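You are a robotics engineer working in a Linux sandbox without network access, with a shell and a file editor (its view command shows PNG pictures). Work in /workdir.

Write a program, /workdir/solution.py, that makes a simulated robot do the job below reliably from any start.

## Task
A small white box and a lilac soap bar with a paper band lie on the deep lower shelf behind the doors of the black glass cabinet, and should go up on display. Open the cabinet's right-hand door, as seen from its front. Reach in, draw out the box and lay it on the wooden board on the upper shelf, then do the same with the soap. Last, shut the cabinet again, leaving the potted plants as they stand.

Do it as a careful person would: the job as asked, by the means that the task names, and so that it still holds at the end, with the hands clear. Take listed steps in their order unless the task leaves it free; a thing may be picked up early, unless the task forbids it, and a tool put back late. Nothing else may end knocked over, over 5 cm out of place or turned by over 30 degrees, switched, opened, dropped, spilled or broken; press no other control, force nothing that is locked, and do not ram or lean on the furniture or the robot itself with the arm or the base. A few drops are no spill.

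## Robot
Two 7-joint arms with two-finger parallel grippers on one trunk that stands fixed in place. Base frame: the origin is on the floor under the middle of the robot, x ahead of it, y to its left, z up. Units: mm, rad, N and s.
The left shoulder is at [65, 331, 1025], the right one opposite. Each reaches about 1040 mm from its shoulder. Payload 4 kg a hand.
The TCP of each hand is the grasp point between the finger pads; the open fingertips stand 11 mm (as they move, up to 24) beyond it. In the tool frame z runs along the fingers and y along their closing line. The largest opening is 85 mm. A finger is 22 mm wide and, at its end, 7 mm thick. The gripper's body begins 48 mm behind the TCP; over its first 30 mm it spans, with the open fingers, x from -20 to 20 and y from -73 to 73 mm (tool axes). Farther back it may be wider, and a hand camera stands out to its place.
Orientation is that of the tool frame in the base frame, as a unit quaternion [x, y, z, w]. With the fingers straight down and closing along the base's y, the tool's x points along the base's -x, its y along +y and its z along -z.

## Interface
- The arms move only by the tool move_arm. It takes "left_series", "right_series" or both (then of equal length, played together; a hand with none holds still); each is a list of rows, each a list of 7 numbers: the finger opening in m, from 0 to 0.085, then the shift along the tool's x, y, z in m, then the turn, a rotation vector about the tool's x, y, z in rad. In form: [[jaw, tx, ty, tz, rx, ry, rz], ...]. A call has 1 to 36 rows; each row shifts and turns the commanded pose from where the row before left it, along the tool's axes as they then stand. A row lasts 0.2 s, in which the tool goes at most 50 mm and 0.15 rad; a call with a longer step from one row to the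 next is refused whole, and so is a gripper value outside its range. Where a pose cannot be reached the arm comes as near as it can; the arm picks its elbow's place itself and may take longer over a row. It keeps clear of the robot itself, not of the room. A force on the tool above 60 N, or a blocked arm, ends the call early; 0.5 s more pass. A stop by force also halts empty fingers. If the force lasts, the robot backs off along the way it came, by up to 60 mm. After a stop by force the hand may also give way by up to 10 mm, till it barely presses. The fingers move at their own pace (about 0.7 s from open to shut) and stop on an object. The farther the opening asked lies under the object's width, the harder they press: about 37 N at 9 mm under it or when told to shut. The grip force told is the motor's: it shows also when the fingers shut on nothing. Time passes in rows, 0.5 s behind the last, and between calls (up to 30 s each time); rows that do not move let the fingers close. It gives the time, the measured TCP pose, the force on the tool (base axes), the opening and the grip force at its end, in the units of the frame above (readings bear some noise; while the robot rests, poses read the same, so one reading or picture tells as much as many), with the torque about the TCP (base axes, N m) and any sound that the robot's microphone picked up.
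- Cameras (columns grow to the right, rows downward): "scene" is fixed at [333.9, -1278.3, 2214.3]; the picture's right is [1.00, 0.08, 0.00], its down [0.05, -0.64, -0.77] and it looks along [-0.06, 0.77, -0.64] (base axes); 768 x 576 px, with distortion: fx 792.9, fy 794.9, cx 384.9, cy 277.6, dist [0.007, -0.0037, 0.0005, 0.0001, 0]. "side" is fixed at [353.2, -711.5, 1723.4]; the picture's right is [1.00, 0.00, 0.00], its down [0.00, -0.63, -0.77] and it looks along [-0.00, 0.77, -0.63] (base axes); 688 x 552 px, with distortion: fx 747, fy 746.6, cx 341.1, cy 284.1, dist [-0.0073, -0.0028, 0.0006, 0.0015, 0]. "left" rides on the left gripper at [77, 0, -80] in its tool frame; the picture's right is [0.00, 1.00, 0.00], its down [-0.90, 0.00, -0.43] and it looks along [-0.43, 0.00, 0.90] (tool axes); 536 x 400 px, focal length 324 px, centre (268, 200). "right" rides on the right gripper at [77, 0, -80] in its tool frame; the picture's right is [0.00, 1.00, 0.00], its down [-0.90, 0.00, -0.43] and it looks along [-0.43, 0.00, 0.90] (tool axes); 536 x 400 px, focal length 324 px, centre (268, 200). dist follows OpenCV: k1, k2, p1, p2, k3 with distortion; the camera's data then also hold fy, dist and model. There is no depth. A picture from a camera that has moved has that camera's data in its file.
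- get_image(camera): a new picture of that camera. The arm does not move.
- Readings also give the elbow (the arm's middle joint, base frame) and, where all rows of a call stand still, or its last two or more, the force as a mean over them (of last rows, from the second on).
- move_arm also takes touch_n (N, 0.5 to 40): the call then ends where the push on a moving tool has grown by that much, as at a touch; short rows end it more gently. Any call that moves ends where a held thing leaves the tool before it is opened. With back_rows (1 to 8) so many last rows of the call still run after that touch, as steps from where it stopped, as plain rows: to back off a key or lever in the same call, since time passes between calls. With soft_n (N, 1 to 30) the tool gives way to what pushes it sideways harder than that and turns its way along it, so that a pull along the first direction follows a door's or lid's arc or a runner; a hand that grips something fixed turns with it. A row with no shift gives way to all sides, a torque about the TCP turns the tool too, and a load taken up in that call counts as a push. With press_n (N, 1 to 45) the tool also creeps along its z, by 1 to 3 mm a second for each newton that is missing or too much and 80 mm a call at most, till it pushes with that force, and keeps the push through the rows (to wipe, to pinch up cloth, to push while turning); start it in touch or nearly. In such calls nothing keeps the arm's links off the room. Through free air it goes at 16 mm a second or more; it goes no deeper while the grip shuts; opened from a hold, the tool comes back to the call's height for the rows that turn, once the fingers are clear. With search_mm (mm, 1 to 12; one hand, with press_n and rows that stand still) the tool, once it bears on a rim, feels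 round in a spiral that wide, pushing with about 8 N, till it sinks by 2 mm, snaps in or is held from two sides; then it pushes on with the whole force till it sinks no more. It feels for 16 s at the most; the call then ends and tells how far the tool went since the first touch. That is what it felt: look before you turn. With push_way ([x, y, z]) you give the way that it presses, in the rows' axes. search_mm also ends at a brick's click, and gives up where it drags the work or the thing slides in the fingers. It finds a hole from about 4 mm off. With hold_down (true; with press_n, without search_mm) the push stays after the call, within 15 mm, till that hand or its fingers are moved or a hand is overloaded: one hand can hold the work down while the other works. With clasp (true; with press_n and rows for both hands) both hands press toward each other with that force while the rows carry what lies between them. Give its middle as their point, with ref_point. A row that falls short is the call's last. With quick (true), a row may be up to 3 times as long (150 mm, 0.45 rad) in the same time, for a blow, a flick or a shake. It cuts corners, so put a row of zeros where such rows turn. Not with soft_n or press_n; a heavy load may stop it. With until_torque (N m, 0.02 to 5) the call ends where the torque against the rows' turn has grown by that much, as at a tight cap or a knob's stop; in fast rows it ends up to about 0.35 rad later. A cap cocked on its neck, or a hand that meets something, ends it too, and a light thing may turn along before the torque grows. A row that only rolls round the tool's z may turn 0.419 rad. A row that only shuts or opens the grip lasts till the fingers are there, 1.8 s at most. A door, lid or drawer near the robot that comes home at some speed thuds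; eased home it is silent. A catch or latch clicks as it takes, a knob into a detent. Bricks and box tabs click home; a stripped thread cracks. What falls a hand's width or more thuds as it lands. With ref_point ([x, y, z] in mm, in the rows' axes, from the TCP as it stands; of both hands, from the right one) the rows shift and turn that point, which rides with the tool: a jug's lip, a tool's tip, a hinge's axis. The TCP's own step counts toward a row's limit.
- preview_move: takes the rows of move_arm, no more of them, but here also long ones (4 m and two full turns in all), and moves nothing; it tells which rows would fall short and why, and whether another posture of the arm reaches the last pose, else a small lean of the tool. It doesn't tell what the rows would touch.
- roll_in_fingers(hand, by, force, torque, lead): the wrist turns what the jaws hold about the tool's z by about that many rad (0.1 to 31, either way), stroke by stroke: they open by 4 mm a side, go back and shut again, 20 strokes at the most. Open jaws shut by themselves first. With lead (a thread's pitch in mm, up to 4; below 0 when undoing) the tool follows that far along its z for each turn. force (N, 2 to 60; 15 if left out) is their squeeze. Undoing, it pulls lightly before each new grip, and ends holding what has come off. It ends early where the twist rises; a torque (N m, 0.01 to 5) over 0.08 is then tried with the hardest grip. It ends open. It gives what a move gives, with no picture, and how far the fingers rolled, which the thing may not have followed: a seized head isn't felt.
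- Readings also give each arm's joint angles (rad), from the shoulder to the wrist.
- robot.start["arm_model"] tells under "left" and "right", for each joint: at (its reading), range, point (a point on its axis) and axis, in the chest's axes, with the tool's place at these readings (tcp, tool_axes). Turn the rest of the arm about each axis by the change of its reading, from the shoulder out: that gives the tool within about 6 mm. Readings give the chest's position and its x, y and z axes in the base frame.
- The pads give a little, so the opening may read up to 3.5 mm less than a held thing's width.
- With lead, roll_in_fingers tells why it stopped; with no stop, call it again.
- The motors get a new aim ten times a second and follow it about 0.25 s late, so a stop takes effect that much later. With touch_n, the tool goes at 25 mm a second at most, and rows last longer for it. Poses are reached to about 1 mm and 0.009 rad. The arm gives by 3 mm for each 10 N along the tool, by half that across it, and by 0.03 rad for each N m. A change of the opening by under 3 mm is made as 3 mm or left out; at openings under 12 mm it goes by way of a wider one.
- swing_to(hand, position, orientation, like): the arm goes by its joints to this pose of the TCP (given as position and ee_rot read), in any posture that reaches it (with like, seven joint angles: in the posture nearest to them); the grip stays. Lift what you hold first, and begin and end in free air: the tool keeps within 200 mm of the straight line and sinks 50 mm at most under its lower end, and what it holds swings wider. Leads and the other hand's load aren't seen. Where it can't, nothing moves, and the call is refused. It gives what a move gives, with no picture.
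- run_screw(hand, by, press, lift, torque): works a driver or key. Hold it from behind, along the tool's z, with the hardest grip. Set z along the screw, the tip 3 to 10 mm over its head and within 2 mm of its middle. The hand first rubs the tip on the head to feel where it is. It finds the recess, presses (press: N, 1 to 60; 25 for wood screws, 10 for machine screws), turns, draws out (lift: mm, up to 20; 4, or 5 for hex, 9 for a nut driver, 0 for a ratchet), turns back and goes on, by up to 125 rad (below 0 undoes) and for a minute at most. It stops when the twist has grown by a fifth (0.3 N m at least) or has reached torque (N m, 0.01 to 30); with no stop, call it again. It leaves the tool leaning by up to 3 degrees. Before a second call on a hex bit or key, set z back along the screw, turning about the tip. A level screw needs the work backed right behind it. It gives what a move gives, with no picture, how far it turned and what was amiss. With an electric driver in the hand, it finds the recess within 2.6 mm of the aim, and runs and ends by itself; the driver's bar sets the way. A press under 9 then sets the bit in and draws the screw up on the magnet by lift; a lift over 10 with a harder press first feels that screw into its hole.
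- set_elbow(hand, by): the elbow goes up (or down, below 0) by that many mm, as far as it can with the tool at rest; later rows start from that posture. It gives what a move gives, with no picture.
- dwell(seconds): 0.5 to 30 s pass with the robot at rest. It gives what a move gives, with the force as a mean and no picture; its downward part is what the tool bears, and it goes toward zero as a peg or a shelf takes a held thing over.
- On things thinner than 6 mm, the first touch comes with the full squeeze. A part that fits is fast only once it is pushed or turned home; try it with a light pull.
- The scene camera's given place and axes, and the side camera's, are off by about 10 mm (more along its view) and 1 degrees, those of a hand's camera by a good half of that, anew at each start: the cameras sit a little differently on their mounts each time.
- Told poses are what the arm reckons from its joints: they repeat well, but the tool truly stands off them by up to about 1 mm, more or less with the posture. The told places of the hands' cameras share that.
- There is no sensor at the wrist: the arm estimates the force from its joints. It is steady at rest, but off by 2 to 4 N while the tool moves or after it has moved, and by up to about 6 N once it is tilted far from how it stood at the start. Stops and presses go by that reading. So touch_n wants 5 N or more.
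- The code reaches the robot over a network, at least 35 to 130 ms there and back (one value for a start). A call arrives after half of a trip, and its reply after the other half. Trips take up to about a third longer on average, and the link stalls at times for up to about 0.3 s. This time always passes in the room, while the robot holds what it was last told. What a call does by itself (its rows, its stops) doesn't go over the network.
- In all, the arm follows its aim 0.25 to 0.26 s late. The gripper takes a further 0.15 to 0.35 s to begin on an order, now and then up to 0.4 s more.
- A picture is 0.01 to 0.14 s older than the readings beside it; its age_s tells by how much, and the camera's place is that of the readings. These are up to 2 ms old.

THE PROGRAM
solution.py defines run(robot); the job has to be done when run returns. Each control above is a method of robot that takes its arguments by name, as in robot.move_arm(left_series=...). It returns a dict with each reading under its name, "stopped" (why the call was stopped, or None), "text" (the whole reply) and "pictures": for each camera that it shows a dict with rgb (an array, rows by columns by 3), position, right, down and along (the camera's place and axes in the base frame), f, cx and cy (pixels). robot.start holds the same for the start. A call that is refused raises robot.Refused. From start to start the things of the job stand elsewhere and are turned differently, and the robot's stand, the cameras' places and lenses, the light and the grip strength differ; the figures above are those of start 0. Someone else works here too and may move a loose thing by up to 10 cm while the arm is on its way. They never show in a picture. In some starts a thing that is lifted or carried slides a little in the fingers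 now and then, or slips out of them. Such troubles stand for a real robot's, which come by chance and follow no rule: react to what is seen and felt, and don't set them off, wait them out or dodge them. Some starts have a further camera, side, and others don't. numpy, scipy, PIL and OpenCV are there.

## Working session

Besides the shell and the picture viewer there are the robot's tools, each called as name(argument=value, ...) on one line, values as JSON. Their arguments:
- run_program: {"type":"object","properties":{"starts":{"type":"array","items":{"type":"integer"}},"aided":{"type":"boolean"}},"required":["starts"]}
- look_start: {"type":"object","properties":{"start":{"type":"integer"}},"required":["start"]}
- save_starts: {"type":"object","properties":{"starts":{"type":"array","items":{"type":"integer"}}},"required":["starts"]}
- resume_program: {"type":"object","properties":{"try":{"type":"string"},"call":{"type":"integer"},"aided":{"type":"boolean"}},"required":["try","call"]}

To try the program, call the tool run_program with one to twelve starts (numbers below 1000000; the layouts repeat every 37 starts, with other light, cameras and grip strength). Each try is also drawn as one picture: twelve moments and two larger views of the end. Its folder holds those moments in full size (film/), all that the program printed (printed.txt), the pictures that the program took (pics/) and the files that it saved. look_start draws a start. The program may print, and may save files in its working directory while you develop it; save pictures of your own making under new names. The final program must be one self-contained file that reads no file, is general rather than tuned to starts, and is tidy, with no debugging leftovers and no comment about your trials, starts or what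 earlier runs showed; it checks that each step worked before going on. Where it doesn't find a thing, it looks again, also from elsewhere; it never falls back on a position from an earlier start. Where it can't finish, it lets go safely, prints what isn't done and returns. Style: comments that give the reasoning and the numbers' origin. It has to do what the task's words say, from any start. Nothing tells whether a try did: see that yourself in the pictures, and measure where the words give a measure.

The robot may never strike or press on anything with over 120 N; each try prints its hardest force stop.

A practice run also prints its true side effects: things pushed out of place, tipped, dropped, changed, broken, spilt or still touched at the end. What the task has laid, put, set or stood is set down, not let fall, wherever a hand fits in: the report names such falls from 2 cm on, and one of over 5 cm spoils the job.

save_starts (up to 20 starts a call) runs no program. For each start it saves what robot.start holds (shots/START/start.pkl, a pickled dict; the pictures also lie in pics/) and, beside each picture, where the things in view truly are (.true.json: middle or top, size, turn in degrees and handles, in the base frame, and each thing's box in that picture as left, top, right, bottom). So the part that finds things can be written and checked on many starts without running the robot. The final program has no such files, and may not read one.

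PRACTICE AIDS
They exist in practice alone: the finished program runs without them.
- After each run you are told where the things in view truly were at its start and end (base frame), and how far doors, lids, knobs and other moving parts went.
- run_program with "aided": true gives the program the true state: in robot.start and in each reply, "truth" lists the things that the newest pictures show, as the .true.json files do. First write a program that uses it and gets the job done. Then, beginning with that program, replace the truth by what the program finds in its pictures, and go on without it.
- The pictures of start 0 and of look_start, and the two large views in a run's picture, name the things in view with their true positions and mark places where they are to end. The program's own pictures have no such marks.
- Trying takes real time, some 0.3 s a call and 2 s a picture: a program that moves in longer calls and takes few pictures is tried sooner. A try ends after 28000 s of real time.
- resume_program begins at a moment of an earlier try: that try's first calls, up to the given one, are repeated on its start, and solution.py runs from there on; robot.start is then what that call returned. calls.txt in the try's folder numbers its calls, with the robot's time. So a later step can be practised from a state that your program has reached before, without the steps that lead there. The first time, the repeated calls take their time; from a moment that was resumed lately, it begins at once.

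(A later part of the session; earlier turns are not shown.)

```bash
cd /workdir; cat p1_kin.py p2_world.py
```

```text
import numpy as np
from scipy.spatial.transform import Rotation


def unit(v):
    v = np.asarray(v, float)
    return v / np.linalg.norm(v, axis=-1, keepdims=True)


def turn(rotvec):
    return Rotation.from_rotvec(rotvec).as_matrix()


def about_z(angle):
    c, s = np.cos(angle), np.sin(angle)
    return np.array([[c, -s, 0.0], [s, c, 0.0], [0.0, 0.0, 1.0]])


def tool_axes(z, x):
    """Tool frame (columns x, y, z) with the fingers along z and the camera toward x."""
    z = unit(z)
    x = unit(np.asarray(x, float) - z * np.dot(x, z))
    return np.stack([x, np.cross(z, x), z], axis=1)


def aimed(heading, pitch, up=1.0):
    """Tool frames with a level closing line; the camera rides above (up = 1) or below (up = -1) the fingers."""
    heading, pitch, up = np.broadcast_arrays(heading, pitch, up)
    z = np.stack([np.cos(heading) * np.cos(pitch), np.sin(heading) * np.cos(pitch), -np.sin(pitch)], axis=-1)
    y = np.stack([np.sin(heading), -np.cos(heading), 0.0 * heading], axis=-1) * up[..., None]
    return np.stack([np.cross(y, z), y, z], axis=-1)


def level(heading):
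    return np.stack([np.cos(heading), np.sin(heading), 0.0 * heading], axis=-1)


def straight(start, end, step=20.0):
    """Tool poses from one pose (left out) to another, or to several, at most step mm or step / 400 rad apart."""
    rotvec = Rotation.from_matrix(start[1].T @ end[1]).as_rotvec()
    count = int(max(np.linalg.norm(end[0] - start[0], axis=-1).max(), 400 * np.linalg.norm(rotvec, axis=-1).max()) / step) + 1
    share = np.arange(1, count + 1)[:, None] / count
    turns = share * rotvec[..., None, :]
    return start[0] + share * (end[0] - start[0])[..., None, :], start[1] @ turn(turns.reshape(-1, 3)).reshape(turns.shape + (3,))


def wrap(angle, period=2 * np.pi):
    return (angle + period / 2) % period - period / 2


HAND_BALLS = [(0, 0, -128, 42), (0, 0, -100, 41), (0, 18, -72, 28), (0, -18, -72, 28),
              (77, 0, -80, 24), (52, 0, -100, 14), (-45, 0, -95, 26), (-45, 0, -115, 22),
              (55, 22, -162, 22), (55, -22, -162, 22), (72, 28, -162, 18), (72, -28, -162, 18), (72, 0, -162, 18)]
WRIST_BALLS = [(0, 0, -169, 42), (0, 0, -203, 41), (0, 0, -237, 43), (0, 0, -271, 45), (0, 0, -309.5, 54)]


def tip_reach(opening):
    return np.sqrt(57.0 ** 2 - (opening / 2 - 6.5) ** 2) - 33.2


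def finger_points(opening):
    """Points (..., n, 3) on the edges of the last 40 mm of both fingers, in the tool frame."""
    x, side, outer, back = (a.ravel() for a in np.meshgrid([-11, 11], [-1, 1], [0, 1], np.arange(0, 41, 5.0)))
    opening = np.asarray(opening, float)[..., None]
    y = side * (opening / 2 + outer * (7 + 0.3 * np.maximum(back - 6, 0)))
    return np.stack([x + 0 * y, y, tip_reach(opening) - back], axis=-1)


def finger_balls(opening):
    half, reach = opening / 2, tip_reach(opening)
    balls = []
    for side in (-1, 1):
        for x in (-6, 6):
            balls.append((x, side * (half + 3.5), reach - 5, 6))
            balls.append((x, side * (half + 3.5), reach - 16, 7))
        balls.append((0, side * (half + 9), reach - 32, 15))
        balls.append((0, side * (half + 14), reach - 52, 20))
        balls.append((0, side * (half * 0.5 + 32), -66, 22))
    return balls


class Arm:
    def __init__(self, start, hand):
        model = start["arm_model"][hand]
        points, axes = np.array(model["point"], float), unit(model["axis"])
        tcp, tool = np.array(model["tcp"], float), np.array(model["tool_axes"], float).T
        for i in range(7):
            back = turn(-axes[i] * model["at"][i])
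            points[i + 1:] = (points[i + 1:] - points[i]) @ back.T + points[i]
            axes[i + 1:] = axes[i + 1:] @ back.T
            tcp, tool = back @ (tcp - points[i]) + points[i], back @ tool
        chest = np.array(start["chest position"], float)
        self.hand, self.points, self.axes = hand, points + chest, axes
        self.tcp, self.tool = tcp + chest, Rotation.from_matrix(tool).as_matrix()
        self.low, self.high = (np.array(model["range"]) + [0.05, -0.05]).T
        self.easy_low, self.easy_high = self.low + 0.22, self.high - 0.22
        self.skew = np.array([np.cross(np.eye(3), a) for a in axes])
        self.shoulder = np.r_[self.points[0, :2], self.points[1, 2]]
        self.wrist_back = np.linalg.norm(self.tcp - self.points[5])
        p, up = self.points, np.array([0.0, 0.0, 1.0])
        side = np.array([0.0, np.sign(p[2, 1] - p[1, 1]), 0.0])
        balls = [(0, p[0] - up * d, 52) for d in (120, 70, 20)]
        balls += [(1, p[0] + up * d, 50) for d in (30, 80)]
        for link, joint, radius, half in ((2, 1, 50, 24), (3, 3, 50, 26), (5, 5, 40, 16)):
            balls += [(link, p[joint] + side * s * half, radius) for s in (-1, 1)]
        balls += [(2 + (d >= 0), p[2] + up * d + side * abs(d) / 7, 52) for d in (-155, -105, -55, 0, 55, 105, 155)]
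        balls += [(4, p[4] + up * d - side * s, r) for d, s, r in
                  ((-155, 18, 51), (-110, 11, 49), (-70, 5, 46), (-35, 0, 42), (0, 0, 40), (35, 0, 42), (68, 0, 44))]
        balls += [(6, p[5] + up * d, r) for d, r in ((38, 45), (72, 43), (106, 41), (140, 42))]
        self.ball_link = np.array([b[0] for b in balls])
        self.ball_at = np.array([b[1] for b in balls])
        self.ball_radius = np.array([b[2] for b in balls], float)

    def links(self, q):
        """Turn and shift of the links 0..7 against the stretched arm, for joint angles q (n, 7)."""
        q = np.atleast_2d(q)
        rot, shift = np.empty((len(q), 8, 3, 3)), np.empty((len(q), 8, 3))
        rot[:, 0], shift[:, 0] = np.eye(3), 0.0
        sin, cos = np.sin(q)[:, :, None, None], np.cos(q)[:, :, None, None]
        steps = np.eye(3) + sin * self.skew + (1 - cos) * (self.skew @ self.skew)
        for i in range(7):
            rot[:, i + 1] = rot[:, i] @ steps[:, i]
            shift[:, i + 1] = shift[:, i] + (rot[:, i] - rot[:, i + 1]) @ self.points[i]
        return rot, shift

    def pose(self, q):
        rot, shift = self.links(q)
        position, axes = rot[:, 7] @ self.tcp + shift[:, 7], rot[:, 7] @ self.tool
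        return (position, axes) if np.ndim(q) > 1 else (position[0], axes[0])

    def jacobian(self, q):
        rot, shift = self.links(q)
        position, tool = rot[:, 7] @ self.tcp + shift[:, 7], rot[:, 7] @ self.tool
        axes = np.einsum("nkij,kj->nki", rot[:, :7], self.axes)
        points = np.einsum("nkij,kj->nki", rot[:, :7], self.points) + shift[:, :7]
        rows = np.concatenate([np.cross(axes, position[:, None] - points), 300 * axes], axis=2)
        return position, tool, rows.transpose(0, 2, 1)

    def easy(self, q):
        return np.all((q > self.easy_low) & (q < self.easy_high), axis=-1)

    def elbow(self, q):
        rot, shift = self.links(q)
        return rot[:, 3] @ self.points[3] + shift[:, 3]

    def refine(self, q, position, axes, rounds=5):
        q = np.array(np.atleast_2d(q), float)
        for i in range(rounds + 1):
            at, tool, jac = self.jacobian(q)
            miss = np.concatenate([position - at, 150 * np.cross(tool, np.broadcast_to(axes, tool.shape), axis=1).sum(axis=2)], axis=1)
            if i == rounds or np.abs(miss).max() < 0.1:
                break
            step = jac.transpose(0, 2, 1) @ np.linalg.solve(jac @ jac.transpose(0, 2, 1) + 9 * np.eye(6), miss[:, :, None])
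            q += np.clip(step[:, :, 0], -0.3, 0.3)
        good = (np.linalg.norm(miss, axis=1) < 0.5) & (np.einsum("nij,nij->n", tool, np.broadcast_to(axes, tool.shape)) > 2.9)
        return q, good & np.all((q >= self.low) & (q <= self.high), axis=1)

    def track(self, q, positions, axes):
        """Postures (n, steps, 7) that arms starting at q (n, 7) take along tool poses, and whether they follow."""
        path, follows = [], []
        for k in range(positions.shape[-2]):
            q, good = self.refine(q, positions[..., k, :], axes[..., k, :, :], 3)
            path.append(q)
            follows.append(good)
        return np.stack(path, axis=1), np.stack(follows, axis=1)

    def postures(self, position, axes, count=36):
        """All postures (n, 7) for a tool pose: the elbow goes round the shoulder-wrist line in count steps."""
        upper, fore = self.points[3, 2] - self.points[1, 2], self.points[5, 2] - self.points[3, 2]
        line = position - axes[:, 2] * self.wrist_back - self.shoulder
        span = np.linalg.norm(line)
        bend = (span ** 2 - upper ** 2 - fore ** 2) / (2 * upper * fore)
        if not np.cos(self.high[3]) < bend < np.cos(0.2):
            return np.empty((0, 7))
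        bend, line = np.arccos(bend), line / span
        lean = np.arctan2(fore * np.sin(bend), upper + fore * np.cos(bend))
        ring = tool_axes(line, [0.01, 0.0, 1.0])
        swivel = np.arange(count)[:, None] * 2 * np.pi / count
        out = np.cos(swivel) * ring[:, 0] + np.sin(swivel) * ring[:, 1]
        z = np.cos(lean) * line + np.sin(lean) * out
        x = np.sin(lean) * line - np.cos(lean) * out
        upper_rot = np.stack([x, np.cross(z, x), z], axis=2)
        wrist_rot = (upper_rot @ turn([0, bend, 0])).transpose(0, 2, 1) @ axes @ self.tool.T

        def euler(m, flip):
            return np.stack([np.arctan2(flip * m[:, 1, 2], flip * m[:, 0, 2]), flip * np.arccos(np.clip(m[:, 2, 2], -1, 1)),
                             np.arctan2(flip * m[:, 2, 1], -flip * m[:, 2, 0])], axis=1)

        q = np.concatenate([np.c_[euler(upper_rot, a), np.full(count, bend), euler(wrist_rot, b)]
                            for a in (1, -1) for b in (1, -1)]) * np.sign(self.axes.sum(axis=1))
        q = q[np.all((q > self.low - 0.05) & (q < self.high + 0.05), axis=1)]
        if not len(q):
            return q
        q, good = self.refine(q, position, axes)
        return q[good]

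    def balls(self, q, hand_balls):
        rot, shift = self.links(q)
        arm = np.einsum("nkij,kj->nki", rot[:, self.ball_link], self.ball_at) + shift[:, self.ball_link]
        local = hand_balls[:, :3] @ self.tool.T + self.tcp
        hand = local @ rot[:, 7].transpose(0, 2, 1) + shift[:, 7, None]
        return np.concatenate([arm, hand], axis=1), np.r_[self.ball_radius, hand_balls[:, 3]]
from p1_kin import *

LOWER, UPPER, BOARD_TOP = 743.0, 1049.0, 1063.0
HANDLE = np.array([-30.0, 324.0, 1058.0])

CABINET = np.array([
    [(3, -28, 710), (420, 700, 743)],
    [(3, -28, 0), (420, 700, 230)],
    [(3, -28, 0), (38, 2, 743)],
    [(3, 670, 0), (38, 700, 743)],
    [(3, -28, 743), (420, 0, 1423)],
    [(400, -28, 743), (420, 700, 1423)],
    [(-2, -30, 1351), (425, 702, 1423)],
    [(44, 0, 1041), (400, 672, 1049)],
    [(52, 60, 1031), (84, 672, 1049)],
    [(-4, 336, 743), (15, 700, 1351)],
    [(0, 420, 470), (10, 645, 715)],
    [(3, 672, 743), (420, 700, 1423)],
    [(80, 303, 743), (240, 700, 855)],
    [(240, 390, 743), (400, 700, 870)],
    [(140, 290, 1049), (400, 700, 1170)],
    [(60, 400, 1049), (140, 700, 1170)],
], float)
FAR_HANDLE = np.array([[(-36, 342, 995), (0, 354, 1121)]], float)
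ROOM = np.array([
    [(-2000, 900, 0), (500, 1200, 2500)],
    [(10, 785, 0), (500, 1200, 2500)],
    [(-2000, 500, 0), (-790, 1000, 1100)],
    [(-260, -520, 0), (130, -140, 830)],
    [(-620, 700, 1560), (-360, 1000, 2500)],
    [(-2000, -900, 0), (-980, 500, 2500)],
], float)
MONSTERA = np.array([
    [(-400, 100, 1690), (400, 700, 2200)],
    [(-170, 210, 1490), (60, 390, 1690)],
    [(0, 100, 1423), (400, 560, 1690)],
], float)
DOOR = np.array([[(-4, 0, 743), (15, 336, 1351)]], float)
NEAR_HANDLE = np.array([[(-36, 318, 995), (0, 330, 1121)]], float)
TRUNK = np.array([
    [(-92, -452, 685), (172, 452, 741)],
    [(-100, -100, 0), (100, 100, 700)],
    [(-85, -35, 740), (-15, 35, 1500)],
    [(-100, -110, 1460), (75, 110, 1640)],
], float)


class Frame:
    def __init__(self, x, y, yaw):
        self.origin, self.yaw, self.rot = np.array([x, y, 0.0]), yaw, about_z(yaw)

    def to_base(self, points):
        return np.asarray(points, float) @ self.rot.T + self.origin

    def from_base(self, points):
        return (np.asarray(points, float) - self.origin) @ self.rot

    def turned(self, angle, at=(0.0, 0.0, 0.0)):
        return Frame(*self.to_base(at)[:2], self.yaw + angle)


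def box_distance(points, boxes):
    points, boxes = points.astype(np.float32), boxes.astype(np.float32)
    middle, half = boxes.mean(axis=1), (boxes[:, 1] - boxes[:, 0]) / 2
    outside, inside = 0.0, -np.inf
    for k in range(3):
        gap = np.abs(points[..., k] - middle[:, k].reshape((-1,) + (1,) * (points.ndim - 1))) - half[:, k].reshape((-1,) + (1,) * (points.ndim - 1))
        outside, inside = outside + np.maximum(gap, 0) ** 2, np.maximum(inside, gap)
    return (np.sqrt(outside) + np.minimum(inside, 0)).min(axis=0)


def block_distance(points, centre, yaw, size):
    """Distance of points (..., n, 3) from level blocks (...), below zero inside."""
    x, y, z = np.moveaxis(points - centre[..., None, :], -1, 0)
    cos, sin = np.cos(yaw)[..., None], np.sin(yaw)[..., None]
    gaps = np.abs([cos * x + sin * y, cos * y - sin * x, z]) - size.reshape((3,) + (1,) * x.ndim) / 2
    return (np.linalg.norm(np.maximum(gaps, 0), axis=0) + np.minimum(gaps.max(axis=0), 0)).min(axis=-1)


def outline(centre, yaw, size):
    """Points (..., 16, 3) round level blocks, at half height."""
    ring = np.array([(x, y) for x in np.linspace(-1, 1, 5) for y in np.linspace(-1, 1, 5) if max(abs(x), abs(y)) == 1]) * size[:2] / 2
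    return centre[..., None, :] + ring[:, :1] * level(yaw)[..., None, :] + ring[:, 1:] * level(yaw + np.pi / 2)[..., None, :]


def ball_distance(a, radius_a, b, radius_b):
    squared = (a * a).sum(-1)[..., :, None] + (b * b).sum(-1)[..., None, :] - 2 * a @ np.swapaxes(b, -1, -2)
    return (np.sqrt(np.maximum(squared, 0)) - radius_a[:, None] - radius_b).min(axis=(-1, -2))


class Space:
    """The room that one arm has, with everything else standing still."""

    def __init__(self, arm, solids, other_balls, opening=85.0, load=(), touchable=()):
        self.arm, self.solids, self.other, self.touchable = arm, solids, other_balls, touchable
        self.hand = np.array(HAND_BALLS + finger_balls(opening) + list(load), float)
        self.body_count = len(arm.ball_link) + len(HAND_BALLS)
        links = np.r_[arm.ball_link, np.full(len(self.hand), 7)]
        self.moving, self.far, self.near = links >= 2, links >= 5, links <= 2
        self.near[np.flatnonzero(links == 3)[2:4]] = True
        self.hand_only, self.fore = links == 7, np.flatnonzero(links == 4)[:4]

    def bar_way(self, q, ahead):
        """Something unknown has stopped the arm at q on its way to ahead: fence off all that lies just before it."""
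        (at, next_at), radius = self.arm.balls(np.array([q, ahead]), self.hand)
        fence = at + unit(next_at - at + 1e-9) * (radius[:, None] + 4)
        outside = np.all(np.linalg.norm(fence[:, None] - at, axis=2) > radius, axis=1)
        fence = fence[outside & (np.linalg.norm(next_at - at, axis=1) > 2)]
        self.other = np.vstack([self.other[0], fence]), np.r_[self.other[1], np.zeros(len(fence))]

    def clearance(self, q):
        q = np.atleast_2d(q)
        if q.ndim > 2 or not len(q):
            return self.clearance(q.reshape(-1, 7)).reshape(q.shape[:-1]) if q.size else np.empty(q.shape[:-1])
        if len(q) > 400:
            return np.concatenate([self.clearance(q[i:i + 400]) for i in range(0, len(q), 400)])
        at, radius = self.arm.balls(q, self.hand)
        moving, size = at[:, self.moving], radius[self.moving]
        room = (box_distance(moving, TRUNK) - size).min(axis=1)
        for frame, boxes in self.solids:
            room = np.minimum(room, (box_distance(frame.from_base(moving), boxes) - size).min(axis=1))
        for frame, boxes in self.touchable:
            body = slice(5, self.body_count)
            room = np.minimum(room, (box_distance(frame.from_base(at[:, body]), boxes) - radius[body]).min(axis=1))
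        room = np.minimum(room, ball_distance(moving, size, *self.other))
        return np.minimum(room, ball_distance(at[:, self.far], radius[self.far], at[:, self.near], radius[self.near]))
```

```bash
cd /workdir; cat p3_plan.py p4_body.py
```

```text
from p2_world import *

# How far (mm) the arm's outer parts go, roughly, for one rad of each joint.
LEVER = np.array([600.0, 700.0, 450.0, 550.0, 300.0, 330.0, 200.0])
ELBOW_CALL = 700.0


def sweep(a, b):
    return np.linalg.norm((b - a) * LEVER, axis=-1)


def sweeps(a, b):
    a, b = a * LEVER, b * LEVER
    return np.sqrt(np.maximum((a * a).sum(1)[:, None] + (b * b).sum(1) - 2 * a @ b.T, 0))


def room_asked(q, ends, ends_room, margin):
    """A path keeps its margin, but for a funnel round an end that has less."""
    return np.minimum(margin, (ends_room - 3.0 + 0.06 * sweeps(q, ends)).min(axis=1))


class Tree:
    def __init__(self, roots, costs):
        self.q, self.cost = np.array(roots), np.array(costs, float)
        self.parent, self.by_elbow = np.full(len(roots), -1), np.zeros(len(roots), bool)

    def add(self, node, line, by_elbow):
        count = len(self.q)
        length = np.cumsum(sweep(np.vstack([self.q[node], line[:-1]]), line))
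        self.cost = np.r_[self.cost, self.cost[node] + length + ELBOW_CALL * (by_elbow and not self.by_elbow[node])]
        self.q, self.by_elbow = np.vstack([self.q, line]), np.r_[self.by_elbow, np.full(len(line), by_elbow)]
        self.parent = np.r_[self.parent, node, count + np.arange(len(line) - 1)]
        return len(self.q) - 1

    def branch(self, node):
        nodes = [node]
        while self.parent[nodes[-1]] >= 0:
            nodes.append(self.parent[nodes[-1]])
        return nodes


class Search:
    def __init__(self, space, start, goals, margin, rng, costs=None, loose=False):
        self.space, self.arm, self.margin, self.rng = space, space.arm, margin, rng
        self.trees = Tree([start], [0.0]), Tree(goals, np.zeros(len(goals)) if costs is None else costs)
        self.ends = np.vstack([start, goals])
        self.ends_room = space.clearance(self.ends)
        self.low, self.high = (self.arm.low, self.arm.high) if loose else (self.arm.easy_low, self.arm.easy_high)
        self.weakest = min(12.0 if loose else 30.0, 0.8 * np.linalg.svd(self.arm.jacobian(start)[2][0])[1][5])

    def grow(self, tree, nodes, aims, by_elbow, steps):
        nodes, alive = np.array(nodes), np.arange(len(nodes))
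        arrived, lines, q = np.zeros(len(nodes), bool), [[] for _ in nodes], tree.q[nodes]
        for _ in range(0, steps, 6):
            if not len(alive):
                break
            block, sound, moving = [q], [], []
            for _ in range(6):
                _, strength, ways = np.linalg.svd(self.arm.jacobian(q)[2])
                gap = aims[alive] - q
                idle = ways[:, 6] * (ways[:, 6] * gap).sum(axis=1, keepdims=True)
                step = idle if by_elbow else gap - idle
                size = sweep(0, step)
                q = q + step * np.minimum(1, 26 / (size[:, None] + 1e-9))
                easy = ((q > self.low) | (step > 0)) & ((q < self.high) | (step < 0))
                block.append(q)
                sound.append(easy.all(axis=1) & (strength[:, 5] > self.weakest))
                moving.append(size > 5)
            block, sound, moving = np.stack(block, axis=1), np.stack(sound, axis=1), np.stack(moving, axis=1)
            if by_elbow:
                moves = np.diff(self.arm.elbow(block.reshape(-1, 7)).reshape(len(alive), 7, 3), axis=1)
                sound &= np.abs(moves[..., 2]) > 0.22 * np.linalg.norm(moves, axis=2)
            good = np.logical_and.accumulate(sound & moving, axis=1)
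            if good.any():
                states = block[:, 1:][good]
                good[good] = self.space.clearance(states) >= room_asked(states, self.ends, self.ends_room, self.margin)
            for k, count in enumerate(np.logical_and.accumulate(good, axis=1).sum(axis=1)):
                lines[alive[k]].extend(block[k, 1:count + 1])
                arrived[alive[k]] = count < 6 and not moving[k, count]
            alive, q = alive[good.all(axis=1)], q[good.all(axis=1)]
        for k, line in enumerate(lines):
            if len(line) > by_elbow:
                nodes[k] = tree.add(nodes[k], np.array(line), by_elbow)
        return nodes, arrived

    def join(self, side, nodes, targets):
        tree, other = self.trees[side], self.trees[1 - side]
        joins = []
        for by_elbow in (False, True, False):
            nodes, arrived = self.grow(tree, nodes, other.q[targets], by_elbow, 150)
            gaps = sweeps(tree.q[nodes], other.q) if len(nodes) else np.empty((0, 1))
            met = gaps.min(axis=1) < 35
            for node, gap in zip(nodes[met], gaps[met]):
                pair = node, int(np.argmin(gap))
                joins.append((tree.cost[pair[0]] + other.cost[pair[1]],) + (pair[::-1] if side else pair))
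            nodes, targets = nodes[arrived & ~met], targets[arrived & ~met]
        return joins

    def run(self, rounds):
        first, goals = self.trees[0].q[0], self.trees[1]
        distance = sweep(goals.q, first) + goals.cost
        near = np.argsort(distance * self.rng.uniform(1, 1.4, len(distance)))[:20]
        joins = self.join(0, np.zeros(len(near), int), near)
        for i in range(rounds):
            if joins and min(joins)[0] < (1.2 + 0.02 * i) * distance.min() + 20 * i + 100:
                break
            side = i % 2
            tree, other = self.trees[side], self.trees[1 - side]
            aims = tree.q[self.rng.integers(len(tree.q), size=24)] + self.rng.normal(size=(24, 7)) * self.rng.uniform(40, 300, (24, 1)) / LEVER
            aims[::4] = self.rng.uniform(self.low, self.high, (6, 7))
            aims = np.clip(aims, self.low, self.high)
            nodes = np.argmin(sweeps(aims, tree.q) + 0.3 * tree.cost, axis=1)
            nodes = np.r_[self.grow(tree, nodes[:18], aims[:18], False, 18)[0], self.grow(tree, nodes[18:], aims[18:], True, 18)[0]]
            joins += self.join(side, nodes, np.argmin(sweeps(tree.q[nodes], other.q) + self.rng.uniform(0.1, 0.9, (24, 1)) * other.cost, axis=1))
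        self.rounds = i
        if not joins:
            return None
        (ahead, behind), (self.cost, a, b) = self.trees, min(joins)
        a, b = ahead.branch(a)[::-1], behind.branch(b)
        return np.vstack([ahead.q[a], behind.q[b]]), np.r_[ahead.by_elbow[a], False, behind.by_elbow[b[:-1]]]
from p3_plan import *


class Stuck(Exception):
    pass


class Dropped(Exception):
    pass


class Body:
    def __init__(self, robot):
        self.robot, self.now, self.rng = robot, robot.start, np.random.default_rng(1)
        self.arms = {hand: Arm(robot.start, hand) for hand in ("left", "right")}
        self.jaw = {hand: float(min(85.0, self.width(hand))) for hand in self.arms}
        self.aim = {hand: self.pose(hand) for hand in self.arms}
        self.held, self.stops = None, 0
        self.log = []  #DEV

    def joints(self, hand):
        return np.array(self.now[hand + "_joint angles"], float)

    def pose(self, hand):
        return np.array(self.now[hand + "_position"], float), Rotation.from_quat(self.now[hand + "_ee_rot"]).as_matrix()

    def force(self, hand):
        return np.array(self.now[hand + "_ft_force"], float)

    def width(self, hand):
        return self.now[hand + "_width"]

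    def squeeze(self, hand):
        return self.now[hand + "_grasp_force"]

    def send(self, hand, positions, axes, loaded=False, **options):
        """One call through tool poses; tells why it was stopped, or None."""
        at, tool = self.aim[hand]
        at, tool = np.vstack([at, positions]), np.concatenate([[tool], axes])
        shifts = np.einsum("nji,nj->ni", tool[:-1], np.diff(at, axis=0)) / 1000
        turns = Rotation.from_matrix(tool[:-1].transpose(0, 2, 1) @ tool[1:]).as_rotvec()
        rows = np.c_[np.full(len(shifts), self.jaw[hand] / 1000), shifts, turns]
        before = self.joints(hand)  #DEV
        self.now = self.robot.move_arm(**{hand + "_series": rows.tolist()}, **options)
        self.log.append((hand, before, positions, axes, self.joints(hand), self.now["stopped"], self.pose(hand)))  #DEV
        if self.now["stopped"]: print("STOPPED", self.now["stopped"], self.force(hand))  #DEV
        here, turned = self.pose(hand)
        astray = np.linalg.norm(here - at[-1]) > 2.0 or Rotation.from_matrix(turned.T @ tool[-1]).magnitude() > 0.015
        self.aim[hand] = (here, turned) if self.now["stopped"] or astray and not loaded else (at[-1], tool[-1])
        if self.held and hand == self.held.hand and not self.holds(hand, self.held.across):
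            raise Dropped
        return self.now["stopped"]

    def holds(self, hand, width):
        return self.squeeze(hand) > 3 and width - 4 < self.width(hand) < width + 8

    def glide(self, hand, positions, axes, step=20.0, **options):
        """Straight lines through tool poses, step mm in a row."""
        poses = [self.aim[hand]] + list(zip(positions, axes))
        at, tool = map(np.concatenate, zip(*(straight(a, b, step) for a, b in zip(poses, poses[1:]))))
        for i in range(0, len(at), 36):
            if self.send(hand, at[i:i + 36], tool[i:i + 36], **options):
                break
        return self.now["stopped"]

    def shift(self, hand, by, step=20.0, **options):
        return self.glide(hand, [self.aim[hand][0] + by], [self.aim[hand][1]], step, **options)

    def grip(self, hand, opening):
        self.jaw[hand] = float(opening)
        self.now = self.robot.move_arm(**{hand + "_series": [[self.jaw[hand] / 1000] + [0.0] * 6]})
        return self.width(hand)

    def paced(self, space, line):
        """Postures, one for each row, along a line of postures: slow in tight places and round corners."""
        at, tool = space.arm.pose(line)
        steps = np.diff(line, axis=0)
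        turns = Rotation.from_matrix(tool[:-1].transpose(0, 2, 1) @ tool[1:]).magnitude()
        ways = unit(steps * LEVER + 1e-9)
        corners = np.arccos(np.clip((ways[1:] * ways[:-1]).sum(axis=1), -1, 1))
        rows = np.max([np.linalg.norm(np.diff(at, axis=0), axis=1) / np.clip(space.clearance(line[1:]) + 8, 20, 42),
                       turns / 0.12, np.abs(steps).max(axis=1) / 0.14], axis=0)
        rows = np.r_[0, np.cumsum(rows + 0.4 * (np.r_[corners, 0] + np.r_[0, corners]))]
        marks = np.linspace(0, rows[-1], int(rows[-1]) + 2)[1:]
        return np.stack([np.interp(marks, rows, line[:, i]) for i in range(7)], axis=1)

    def back_off(self, space, line):
        """After a stop on a line of postures: go back by three rows, and keep later paths off the spot."""
        arm, here = space.arm, self.joints(space.arm.hand)
        self.stops += 1
        if self.stops > 6:
            raise Stuck("the arms keep being stopped")
        row = int(np.argmin(sweep(line, here)))
        space.bar_way(here, line[min(row + 2, len(line) - 1)])
        self.send(arm.hand, *arm.pose(line[row::-1][:4]))

    def follow(self, space, path, by_elbow):
        """Go along a planned path; False where the arm has left it."""
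        arm, hand = space.arm, space.arm.hand
        for part in np.split(np.arange(1, len(path)), np.flatnonzero(np.diff(by_elbow[1:])) + 1):
            if by_elbow[part[0]]:
                rise = arm.elbow(path[part[-1]])[0, 2] - arm.elbow(self.joints(hand))[0, 2]
                self.now = self.robot.set_elbow(hand=hand, by=float(rise + 2.5 * np.sign(rise)))
                print("   elbow %.0f miss %.0f" % (rise, sweep(self.joints(hand), path[part[-1]])))  #DEV
                if sweep(self.joints(hand), path[part[-1]]) > 60:
                    return False
                continue
            rows = self.paced(space, path[part[0] - 1:part[-1] + 1])
            while len(rows):
                count = 24 if arm.easy(np.vstack([self.joints(hand), rows[:24]])).all() else 5
                line = np.vstack([self.joints(hand), rows[:count]])
                if self.send(hand, *arm.pose(line[1:])):
                    self.back_off(space, line)
                    return False
                if sweep(self.joints(hand), rows[:count][-1]) > 60:
                    print("   rows", len(rows[:count]), "miss %.0f" % sweep(self.joints(hand), rows[:count][-1]), (self.joints(hand) - rows[:count][-1]).round(2), self.joints(hand).round(2))  #DEV
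                    return False
                rows = rows[count:]
        return True

    def search(self, space, goals, costs, margin):
        for share, rounds, loose in ((1.0, 100, False), (0.7, 150, False), (0.7, 300, False), (0.5, 600, True)):
            search = Search(space, self.joints(space.arm.hand), goals, margin * share, self.rng, costs, loose)
            plan = search.run(rounds)
            if plan:
                print("  path", space.arm.hand, "share", share, "rounds", search.rounds, "cost %.0f" % search.cost, "t %.1f" % self.now["t"])  #DEV
                return plan
            print("  no path", space.arm.hand, "share", share, "goals", len(goals), "ends", search.ends_room[:6].round())  #DEV
        return None

    def travel(self, space, goals, costs=None, margin=30.0):
        """Bring an arm to one of the postures; gives its number, or None where no way is found."""
        for _ in range(8):
            plan = self.search(space, goals, costs, margin) if len(goals) else None
            if plan is None:
                break
            if self.follow(space, *plan):
                return int(np.argmin(sweep(goals, plan[0][-1])))
        return None

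    def able(self, space, q, positions, axes, room):
        """Which postures q (n, 7) can go through the tool poses, off their joint limits and with so much room."""
        if not len(q):
            return np.zeros(0, bool)
        path, follows = space.arm.track(q, positions, axes)
        good = (follows & space.arm.easy(path)).all(axis=1)
        good[good] = (space.clearance(path[good]) >= room).all(axis=1)
        return good

    def entries(self, space, positions, axes, room):
        """Postures at the first of the tool poses from which the arm can go through the rest."""
        q = space.arm.postures(positions[0], axes[0], 48)
        return q[self.able(space, q, positions, axes, room)]

    def reach(self, space, positions, axes, work=None, room=8.0, margin=22.0):
        """Bring the tool to the beginning of one of several strokes (n, poses), the earlier the better.

        Gives its number, or None. A straight line is taken where it will do."""
        arm, hand, work = space.arm, space.arm.hand, work or space
        here = self.joints(hand)
        lines, follows = arm.track(np.tile(here, (len(positions), 1)), *straight(arm.pose(here), (positions[:, 0], axes[:, 0]), 12))
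        for k in np.flatnonzero((follows & arm.easy(lines)).all(axis=1) & self.able(work, lines[:, -1], positions, axes, room)):
            line = np.vstack([here, lines[k]])
            rooms = space.clearance(line)
            if np.all(rooms >= room_asked(line, line[[0, -1]], rooms[[0, -1]], 0.7 * margin)):
                if self.follow(space, line, np.zeros(len(line), bool)):
                    return k
                break
        goals = [self.entries(work, *stroke, room) for stroke in zip(positions, axes)]
        number = np.repeat(np.arange(len(goals)), [len(q) for q in goals])
        k = self.travel(space, np.concatenate(goals), 300.0 * number / len(goals), margin)
        return None if k is None else number[k]
```

```bash
cd /workdir; cat p5_sight.py cabm.py t_pad.py data.py viz.py
```

```text
import cv2
from p4_body import *


class Edges:
    """Samples on the straight edges of a rigid thing, in its own frame."""

    def __init__(self, *parts):
        self.point, self.along, self.faces, self.radius, self.shade, self.inner = (np.concatenate(a).astype(np.float32) for a in zip(*parts))

    def in_the_open(self, eye, boxes):
        """Those that show from an eye, with none of the boxes in between."""
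        rays, _, shows = self.seen_from(eye)
        crossings = (boxes - eye) / (rays[:, None, None] + 1e-6)
        enter, leave = crossings.min(axis=2).max(axis=2), crossings.max(axis=2).min(axis=2)
        through = (np.minimum(leave, 1) - np.maximum(enter, 0)) * np.linalg.norm(rays, axis=1, keepdims=True)
        shows &= through.max(axis=1) < 2
        return Edges([values[shows] for values in vars(self).values()])

    def seen_from(self, eye):
        ray = self.point - eye[..., None, :]
        first, second = (np.einsum("...ni,ni->...n", ray, self.faces[:, k]) < 0 for k in (0, 1))
        normal = np.cross(self.along, ray)
        outward = np.einsum("...ni,ni->...n", normal, self.faces[:, 0] + self.faces[:, 1] * (1 - 2 * self.inner[:, None]))
        normal *= (np.sign(outward) / (np.sqrt(np.einsum("...i,...i", normal, normal)) + 1e-6))[..., None]
        return ray + normal * self.radius[:, None], normal, np.where(self.inner > 0, second, first != second)


def edge(start, end, faces, gap, radius=0.0, shade=0.0, inner=False):
    start, end = np.array([start, end], float)
    count = int(np.linalg.norm(end - start) / gap) + 1
    points = start + (np.arange(count)[:, None] + 0.5) / count * (end - start)
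    return (points,) + tuple(np.repeat([value], count, axis=0) for value in (unit(end - start), faces, radius, shade, inner))


def block(low, high, gap, radius=0.0, shade=0.0, ways=(0, 1, 2)):
    """The edges of a block with rounded corners; they count where they form its outline."""
    corners, parts = np.array([low, high], float) + [[radius], [-radius]], []
    for way in ways:
        a, b = (way + 1) % 3, (way + 2) % 3
        for i, j in ((0, 0), (0, 1), (1, 0), (1, 1)):
            ends = corners.copy()
            ends[:, a], ends[:, b] = corners[i, a], corners[j, b]
            parts.append(edge(*ends, np.eye(3)[[a, b]] * [[2 * i - 1], [2 * j - 1]], gap, radius, shade))
    return parts


def sample(image, pixels):
    flat = pixels.reshape(-1, pixels.shape[-2], 2).astype(np.float32)
    return cv2.remap(image, flat, None, cv2.INTER_LINEAR, borderMode=cv2.BORDER_REPLICATE).reshape(pixels.shape[:-1] + image.shape[2:])


class View:
    """A picture, prepared for finding edges, with its camera."""

    def __init__(self, picture):
        self.eye, self.axes = np.array(picture["position"], float), np.array([picture[k] for k in ("right", "down", "along")], float).T
        self.axes = Rotation.from_matrix(self.axes).as_matrix()
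        self.focal, self.centre = np.array([picture["f"], picture.get("fy", picture["f"])]), np.array([picture["cx"], picture["cy"]]) - 0.5
        self.rgb = rgb = np.ascontiguousarray(picture["rgb"], np.uint8)
        if "dist" in picture:
            rgb = cv2.undistort(rgb, np.vstack([np.c_[np.diag(self.focal), self.centre], [0, 0, 1]]), np.array(picture["dist"], float))
        self.tone = np.log(cv2.GaussianBlur(rgb.astype(np.float32), (0, 0), 0.8) + 16)
        self.size, self.hidden = np.array(rgb.shape[1::-1]), np.zeros(rgb.shape[:2], np.uint8)
        self.slopes = [cv2.Sobel(self.tone, cv2.CV_32F, 1 - k, k, scale=1 / 8) for k in (0, 1)]
        strongest = np.argmax(np.hypot(*self.slopes), axis=2)[..., None]
        dx, dy = (np.take_along_axis(slope, strongest, axis=2)[..., 0] for slope in self.slopes)
        self.faint = max(0.014, 2.0 * float(np.median(np.hypot(dx, dy))))
        lines = cv2.Canny(*((1000 * d).astype(np.int16) for d in (dx, dy)), 1000 * self.faint, 1800 * self.faint, L2gradient=True) > 0
        way = np.arctan2(dy, dx)
        self.distances = np.array([cv2.distanceTransform((~lines | (np.abs(wrap(way - k * np.pi / 12, np.pi)) > 0.24)).astype(np.uint8), cv2.DIST_L2, 3)
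                                   for k in range(12)])

    def pixels(self, rays):
        """Where rays in the camera's axes meet the picture, and whether they do so in the open."""
        pixels = rays[..., :2] / np.maximum(rays[..., 2:], 1.0) * self.focal.astype(rays.dtype) + self.centre.astype(rays.dtype)
        inside = np.clip(pixels, 2, (self.size - 3).astype(rays.dtype))
        column, row = np.moveaxis((inside + 0.5).astype(np.int32), -1, 0)
        return pixels, (column, row), (inside == pixels).all(axis=-1) & (rays[..., 2] > 20) & (self.hidden[row, column] == 0)

    def hide(self, clouds):
        """Leave out what lies behind convex bodies, each given by points in the base frame."""
        for rays in (np.asarray(clouds) - self.eye) @ self.axes:
            if rays[:, 2].max() > 20:
                rays[:, 2] = np.maximum(rays[:, 2], 10)
                cv2.fillConvexPoly(self.hidden, cv2.convexHull(np.rint(self.pixels(rays)[0]).astype(np.int32)), 1)

    def trace(self, edges, eye, axes):
        rays, normals, shows = edges.seen_from(eye.astype(np.float32))
        rays, normals = rays @ axes.astype(np.float32), normals @ axes[..., :2].astype(np.float32)
        pixels, cells, clear = self.pixels(rays)
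        return pixels, cells, normals, rays[..., 2], shows & clear

    def match(self, edges, eye, axes, slack):
        """For cameras (n) in a thing's frame: how well each sample lies on an edge (0..1), slack mm allowed, and if it shows."""
        _, (column, row), normals, depth, shows = self.trace(edges, eye, axes)
        way = np.rint(np.arctan2(normals[..., 1], normals[..., 0]) * (12 / np.pi)).astype(np.int32) % 12
        width = 1.3 + slack * float(self.focal[0]) / np.maximum(depth, 20)
        return np.maximum(0, 1 - (self.distances[way, row, column] / width) ** 2), shows

    def offsets(self, pixels, normals, shade, reach):
        """How far along its normal each sample's edge lies in the picture, and the trust in that."""
        steps = np.arange(-int(reach) - 2, int(reach) + 3)
        dx, dy = (sample(slope, pixels[:, None] + steps[:, None] * normals[:, None]) for slope in self.slopes)
        x, y = normals[:, 0, None, None], normals[:, 1, None, None]
        rise, slant = dx * x + dy * y, np.linalg.norm(dy * x - dx * y, axis=2)
        strength = np.linalg.norm(rise, axis=2) / 3 ** 0.5
        before, peak, after = strength[:, :-2], strength[:, 1:-1], strength[:, 2:]
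        offset = steps[1:-1] + 0.5 * (after - before) / np.maximum(2 * peak - before - after, 1e-6)
        sound = (strength > slant) & (strength > 0.7 * self.faint) & (shade[:, None] * rise.sum(axis=2) <= 0)
        trust = ((peak >= before) & (peak > after) & sound[:, 1:-1]) * peak / (peak + 2 * self.faint) * np.maximum(0, 1 - (offset / (reach + 0.5)) ** 2) ** 2
        best = np.arange(len(trust)), trust.argmax(axis=1)
        return np.where(trust[best] > 0, offset[best], 0), trust[best]


def climb(score, guesses, spread, slack, rng, rounds=5, kept=60, brood=12):
    """Keeps the best guesses and scatters new ones round them, ever closer. Gives the last ones, the best first."""
    for k in range(rounds + 1):
        scores = np.concatenate([score(guesses[i:i + 500], slack * 0.65 ** k) for i in range(0, len(guesses), 500)])
        best = guesses[np.argsort(-scores)[:kept]]
        guesses = np.concatenate([best, best.repeat(brood, axis=0) + rng.normal(size=(len(best) * brood, best.shape[1])) * spread * 0.65 ** k])
    return best


def settle(sights, guess, prior, doubt, reaches=(6, 4, 3, 2, 2, 1.5)):
    """Least squares of edges against pictures. sights(values) lists (view, edges, eye, axes) for values (n, count).

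    Gives the values, their standard errors, and for each sight the samples that were found and that should show."""
    values, nudges = np.array(guess, float), np.vstack([np.zeros(len(guess)), np.diag(doubt) * 0.02])
    for reach in reaches:
        information, pull, tally = np.eye(len(values)), (prior - values) / doubt, []
        for view, edges, eye, axes in sights(values + nudges):
            pixels, _, normals, _, shows = view.trace(edges, eye, axes)
            shows = shows[0]
            if not shows.any():
                tally.append((0, 0))
                continue
            pixels, normals = pixels[:, shows], unit(normals[0, shows])
            offset, trust = view.offsets(pixels[0], normals, edges.shade[shows], reach)
            slope = ((pixels[1:] - pixels[0]) * normals).sum(axis=2) / 0.02
            information += (slope * trust) @ slope.T
            pull += slope @ (trust * offset)
            tally.append(((trust > 0.1).sum(), shows.sum()))
        values = values + np.linalg.solve(information, pull) * doubt
    return values, np.sqrt(np.diag(np.linalg.inv(information))) * doubt, np.array(tally)


def corrected(eye, axes, errors):
    """A camera after shifts (mm) and turns (rad) along its own axes, errors (n, 6)."""
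    return eye + errors[..., :3] @ axes.T, axes @ turn(errors[..., 3:])


def pad_edges(opening):
    half, tip, parts = opening / 2, tip_reach(opening), []
    x, y, z = np.eye(3)
    for side in (-1, 1):
        face, inner, outer = side * (half + np.array([-0.4, 0.9, 6.1]))
        parts += [edge((11, inner, tip - 37.3), (11, inner, tip - 3.5), (-side * y, x), 3, shade=1, inner=True),
                  edge((11, outer, tip - 37.3), (11, outer, tip - 3.5), (side * y, x), 3, inner=True),
                  edge((11, inner, tip - 3.5), (11, outer, tip - 3.5), (z, x), 1, inner=True),
                  edge((11, inner, tip - 37.3), (11, outer, tip - 37.3), (-z, x), 1, inner=True),
                  edge((-7, face, tip - 0.2), (7, face, tip - 0.2), (z, -side * y), 3, inner=True),
                  edge((-10.8, face, tip - 29), (-10.8, face, tip - 5), (-x, -side * y), 3, inner=True)]
    return Edges(*parts)


def finger_hulls(opening):
    half, tip = opening / 2, tip_reach(opening)
    sections = [[(11.8, half - 1.2, half + 7, tip + 0.8), (11.8, half - 1.2, half + 7, tip - 39)],
                [(8, half, half + 12, tip - 6), (9, half, half + 17, tip - 40)],
                [(14.5, half + 1, half + 19, tip - 38), (20, 4, 32, -70)],
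                [(14.5, half + 10, half + 24, tip - 44), (14.5, 30, 75, -60)]]
    return np.array([[(a * x, side * y, z) for x, *ys, z in pair for y in ys for a in (-1, 1)] for pair in sections for side in (-1, 1)])


BALL = unit(np.array([p for p in np.ndindex(3, 3, 3) if p != (1, 1, 1)]) - 1) * 1.05

MOUNT_DOUBT = np.array([3.5, 3.5, 7.0, 0.006, 0.006, 0.006])


def mount_error(pictures, rng):
    """How a hand's camera sits off its told place; pictures lists (view, pad edges, told eye, told axes) in the tool frame."""
    def sights(errors):
        return [(view, edges) + corrected(eye, axes, errors) for view, edges, eye, axes in pictures]

    def score(errors, slack):
        matches = [view.match(*rest, slack) for view, *rest in sights(errors)]
        return sum(((fit - 0.3) * shows).sum(axis=1) for fit, shows in matches) - 0.5 * ((errors / MOUNT_DOUBT) ** 2).sum(axis=1)

    guesses = rng.normal(size=(2500, 6)) * MOUNT_DOUBT * [1.6, 1.6, 1.6, 0.5, 0.5, 0.5]
    guess = climb(score, guesses, MOUNT_DOUBT * [0.4, 0.4, 0.5, 0.3, 0.3, 0.3], 2.0, rng, 4, 40)[0]
    return settle(sights, guess, np.zeros(6), MOUNT_DOUBT)
from t_pad import *
G=dict(df=-3.,db=15.,s0=1.,s1=19.,m0=317.,m1=335.,z0=745.,z1=763.,z2=1331.,z3=1349.,bar=7.,br=3.5,bu=3.,bz=1230.,
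 hu=-30.,hv=324.,hz0=1003.,hz1=1113.,hr=4.,
 pu0=3.,pu1=33.,pv0=-28.,pv1=0.,bu0=390.,bu1=420.,tu0=-2.,tu1=425.,tv0=-30.,tz0=1351.,tz1=1423.,
 su=-2.,sv0=420.,sv1=645.,sz0=470.,sz1=715.,wu=397.,lu0=55.,lu1=80.,lv0=70.,lz=1036.,fu=3.,fz=715.,sv=-20.,wv=672.,gu=46.)
def mirror(lo,hi): return (lo[0],672-hi[1],lo[2]),(hi[0],672-lo[1],hi[2])
def pieces(G):
    g=type('g',(),G);P={}
    door={'hinge':((g.df,g.s0,g.z0),(g.db,g.s1,g.z3),0,-1,(2,)),'stile':((g.df,g.m0,g.z0),(g.db,g.m1,g.z3),0,-1,(2,)),
     'rail0':((g.df,g.s1,g.z0),(g.db,g.m0,g.z1),0,-1,(1,)),'rail1':((g.df,g.s1,g.z2),(g.db,g.m0,g.z3),0,-1,(1,)),
     'barA':((g.bu-g.br,168-g.bar-g.br,g.z1),(g.bu+g.br,168-g.bar+g.br,g.bz),g.br,-1,(2,)),'barB':((g.bu-g.br,168+g.bar-g.br,g.z1),(g.bu+g.br,168+g.bar+g.br,g.bz),g.br,-1,(2,)),
     'handle':((g.hu-g.hr,g.hv-g.hr,g.hz0+6),(g.hu+g.hr,g.hv+g.hr,g.hz1-6),g.hr,0,(2,)),
     'h0':((g.hu+6,g.hv-g.hr,g.hz0-g.hr),(0,g.hv+g.hr,g.hz0+g.hr),g.hr,0,(0,)),'h1':((g.hu+6,g.hv-g.hr,g.hz1-g.hr),(0,g.hv+g.hr,g.hz1+g.hr),g.hr,0,(0,))}
    door['post']=((g.pu0,g.pv0,230),(g.pu1,g.pv1,g.tz0),0,-1,(2,));door['back']=((g.bu0,g.pv0,230),(g.bu1,g.pv1,g.tz0),0,-1,(2,))
    for n,(lo,hi,*r) in door.items(): P[n]=(lo,hi,*r);P[n+"'"]=(*mirror(lo,hi),*r)
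    P['top']=((g.tu0,g.tv0,g.tz0),(g.tu1,672-g.tv0,g.tz1),0,-1,(0,1))
    P['sign']=((g.su,g.sv0,g.sz0),(g.su+2,g.sv1,g.sz1),0,1,(1,2))
    P['wall']=((g.wu,g.pv1,743),(g.wu+1,g.wv,1351),0,1,(1,))
    P['wall2']=((g.pu1,g.wv,743),(g.wu,g.wv+1,1351),0,1,(0,))
    P['led']=((g.lu0,g.lv0,g.lz-3),(g.lu1,672-g.lv0,g.lz+3),0,1,(1,))
    P['shelf']=((g.fu,g.sv,g.fz),(g.bu1,672-g.sv,743),0,0,(0,1))
    return P
def model(G,gap=20):
    parts=[];names=[]
    for n,(lo,hi,r,sh,ways) in pieces(G).items():
        b=block(lo,hi,gap/4 if n[0]=='h' and n[1]!='i' else gap,r,sh,ways);parts+=b
        for j,e in enumerate(b): names+=[f'{n}.{j}']*len(e[0])
    return Edges(*parts),np.array(names)
def cabviews(tags=('handle','handle_far')):
    rng=np.random.default_rng(0)
    for r in data.runs():
        S=data.shots(r);err={}
        for s in S:
            if s['tag']=='start': err[s['hand']]=mount_error([padview(s['pic'],s['pose'],min(85,s['width']))],rng)[0]
        for i,s in enumerate(S):
            if s['tag'] in tags and s['hand'] in err:
                v=View(s['pic']);v.eye,v.axes=corrected(v.eye,v.axes,err[s['hand']]);yield r,i,s,v,Frame(*s['cab'])
if __name__=='__main__':
    ed,names=model(G,12);ims=[]
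    for r,i,s,v,cab in cabviews():
        if (r[4:],s['tag']) in (('start8','handle_far'),('start1','handle_far'),('start13','handle_far'),('start28','handle')):
            v.rgb=(255*(v.rgb/255)**.6).astype(np.uint8);ims.append(draw(v,ed,cab.from_base(v.eye),cab.rot.T@v.axes))
    data.sheet(ims,'tmp/m.png',2,.93)
import sys,viz,data,time
from p5_sight import *
def padview(pic,pose,w):
    v=View(pic);p,R=pose
    return v,pad_edges(w),(v.eye-p)@R,R.T@v.axes
def draw(view,edges,eye,axes,k=2,im=None,col=(255,0,0)):
    im=cv2.resize(view.rgb,None,fx=k,fy=k,interpolation=cv2.INTER_CUBIC) if im is None else im
    px,_,n,_,sh=view.trace(edges,eye,axes);n=unit(n+1e-9)
    for p,m in zip(px[sh],n[sh]):
        t=np.array([-m[1],m[0]])*2.0;a,b=[tuple(np.round(((p+.5)*k-.5+s*t)*16).astype(int)) for s in (-1,1)]
        cv2.line(im,a,b,col,1,cv2.LINE_AA,4)
    return im
def startpad(st,h):
    return padview(st['pictures'][h],(np.array(st[h+'_position']),Rotation.from_quat(st[h+'_ee_rot']).as_matrix()),min(85,st[h+'_width']))
if __name__=='__main__':
    rng=np.random.default_rng(0);ims=[];L=[];E=[]
    for k in range(37):
        st=viz.load(k)
        for h in ('left','right'):
            t=time.time();P=startpad(st,h);e,sd,tally=mount_error([P],rng);E.append(np.r_[e,tally[0,0]/tally[0,1]])
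            if k in (0,1,2,9,13,20):
                print(k,h,e[:3].round(1),np.degrees(e[3:]).round(2),sd[:3].round(2),np.degrees(sd[3:]).round(2),tally,round(time.time()-t,2),round(P[0].faint,3))
                ims.append(draw(P[0],P[1],*corrected(P[2],P[3],e))[460:]);L.append(f'{k} {h}')
    E=np.array(E);print(E.mean(0).round(3),E.std(0).round(3),np.sort(E[:,6]).round(2));print(P[2],P[3])
    data.sheet(ims,'tmp/m.png',2,.9,L)
import pickle,glob,re,numpy as np,cv2
from PIL import Image
def runs(pat='02[01]_*'): return sorted(f.split('/')[1] for f in glob.glob(f'runs/{pat}/shots.pkl'))
def shots(run): return pickle.load(open(f'runs/{run}/shots.pkl','rb'))
def sheet(ims,path,cols=4,scale=1.0,labels=None):
    ims=[cv2.resize(np.ascontiguousarray(i),None,fx=scale,fy=scale,interpolation=cv2.INTER_AREA if scale<1 else cv2.INTER_CUBIC) for i in ims]
    h=max(i.shape[0] for i in ims);w=max(i.shape[1] for i in ims);out=np.zeros((h*((len(ims)+cols-1)//cols),w*cols,3),np.uint8)
    for n,i in enumerate(ims):
        y,x=n//cols*h,n%cols*w;out[y:y+i.shape[0],x:x+i.shape[1]]=i
        if labels: cv2.putText(out,str(labels[n]),(x+3,y+14),cv2.FONT_HERSHEY_SIMPLEX,.45,(255,255,0),1,cv2.LINE_AA)
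    Image.fromarray(out).save(path)
import numpy as np,cv2,pickle,json,glob
from PIL import Image
from kin import *
def load(s): return pickle.load(open(f'shots/{s}/start.pkl','rb'))
def truth(s):
    T={}
    for f in glob.glob(f'shots/{s}/pics/*.true.json'):
        for t in json.load(open(f))['things']: T[(t['name'],tuple(t['centre']))]=t
    return list(T.values())
def cabpose(things):
    d=[t for t in things if 'near door' in t['name']][0]
    p=np.array(d['pivot'][:2]);c=np.array(d['centre'][:2])
    a=np.arctan2(*(c-p)[::-1])-np.arctan2(168,6)-np.radians(d['now'])
    a=np.radians(np.round(np.degrees(a)/15)*15)
    return np.array([p[0],p[1],a])
def c2b(cab,X):
    X=np.asarray(X,float);c,s=np.cos(cab[2]),np.sin(cab[2])
    return X@np.array([[c,s,0],[-s,c,0],[0,0,1]])+[cab[0],cab[1],0]
def b2c(cab,X):
    X=np.asarray(X,float)-[cab[0],cab[1],0];c,s=np.cos(cab[2]),np.sin(cab[2])
    return X@np.array([[c,-s,0],[s,c,0],[0,0,1]])
def proj(p,X):
    d=np.asarray(X,float)-p['position'];z=d@p['along'];x=d@p['right']/z;y=d@p['down']/z
    if 'dist' in p:
        k1,k2,p1,p2,k3=p['dist'];r=x*x+y*y;g=1+k1*r+k2*r*r
        x,y=x*g+2*p1*x*y+p2*(r+2*x*x),y*g+p1*(r+2*y*y)+2*p2*x*y
    return np.stack([p['cx']+p['f']*x,p['cy']+p.get('fy',p['f'])*y],-1),z
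def canvas(p,k=2): return cv2.resize(np.ascontiguousarray(p['rgb']),None,fx=k,fy=k,interpolation=cv2.INTER_CUBIC)
def line(im,p,a,b,col=(255,0,0),k=2):
    X=np.linspace(a,b,30);uv,z=proj(p,X);uv=uv[z>30]*k
    if len(uv)>1: cv2.polylines(im,[np.round((np.clip(uv,-5000,5000)-.5)*16).astype(np.int32)],False,col,1,cv2.LINE_AA,4)
def boxedges(lo,hi):
    E=[]
    for ax in range(3):
        o=[i for i in range(3) if i!=ax]
        for a in (lo,hi):
            for b in (lo,hi):
                p=np.array(lo,float);p[o[0]]=a[o[0]];p[o[1]]=b[o[1]];q=p.copy();q[ax]=hi[ax];E.append((p,q))
    return E
```

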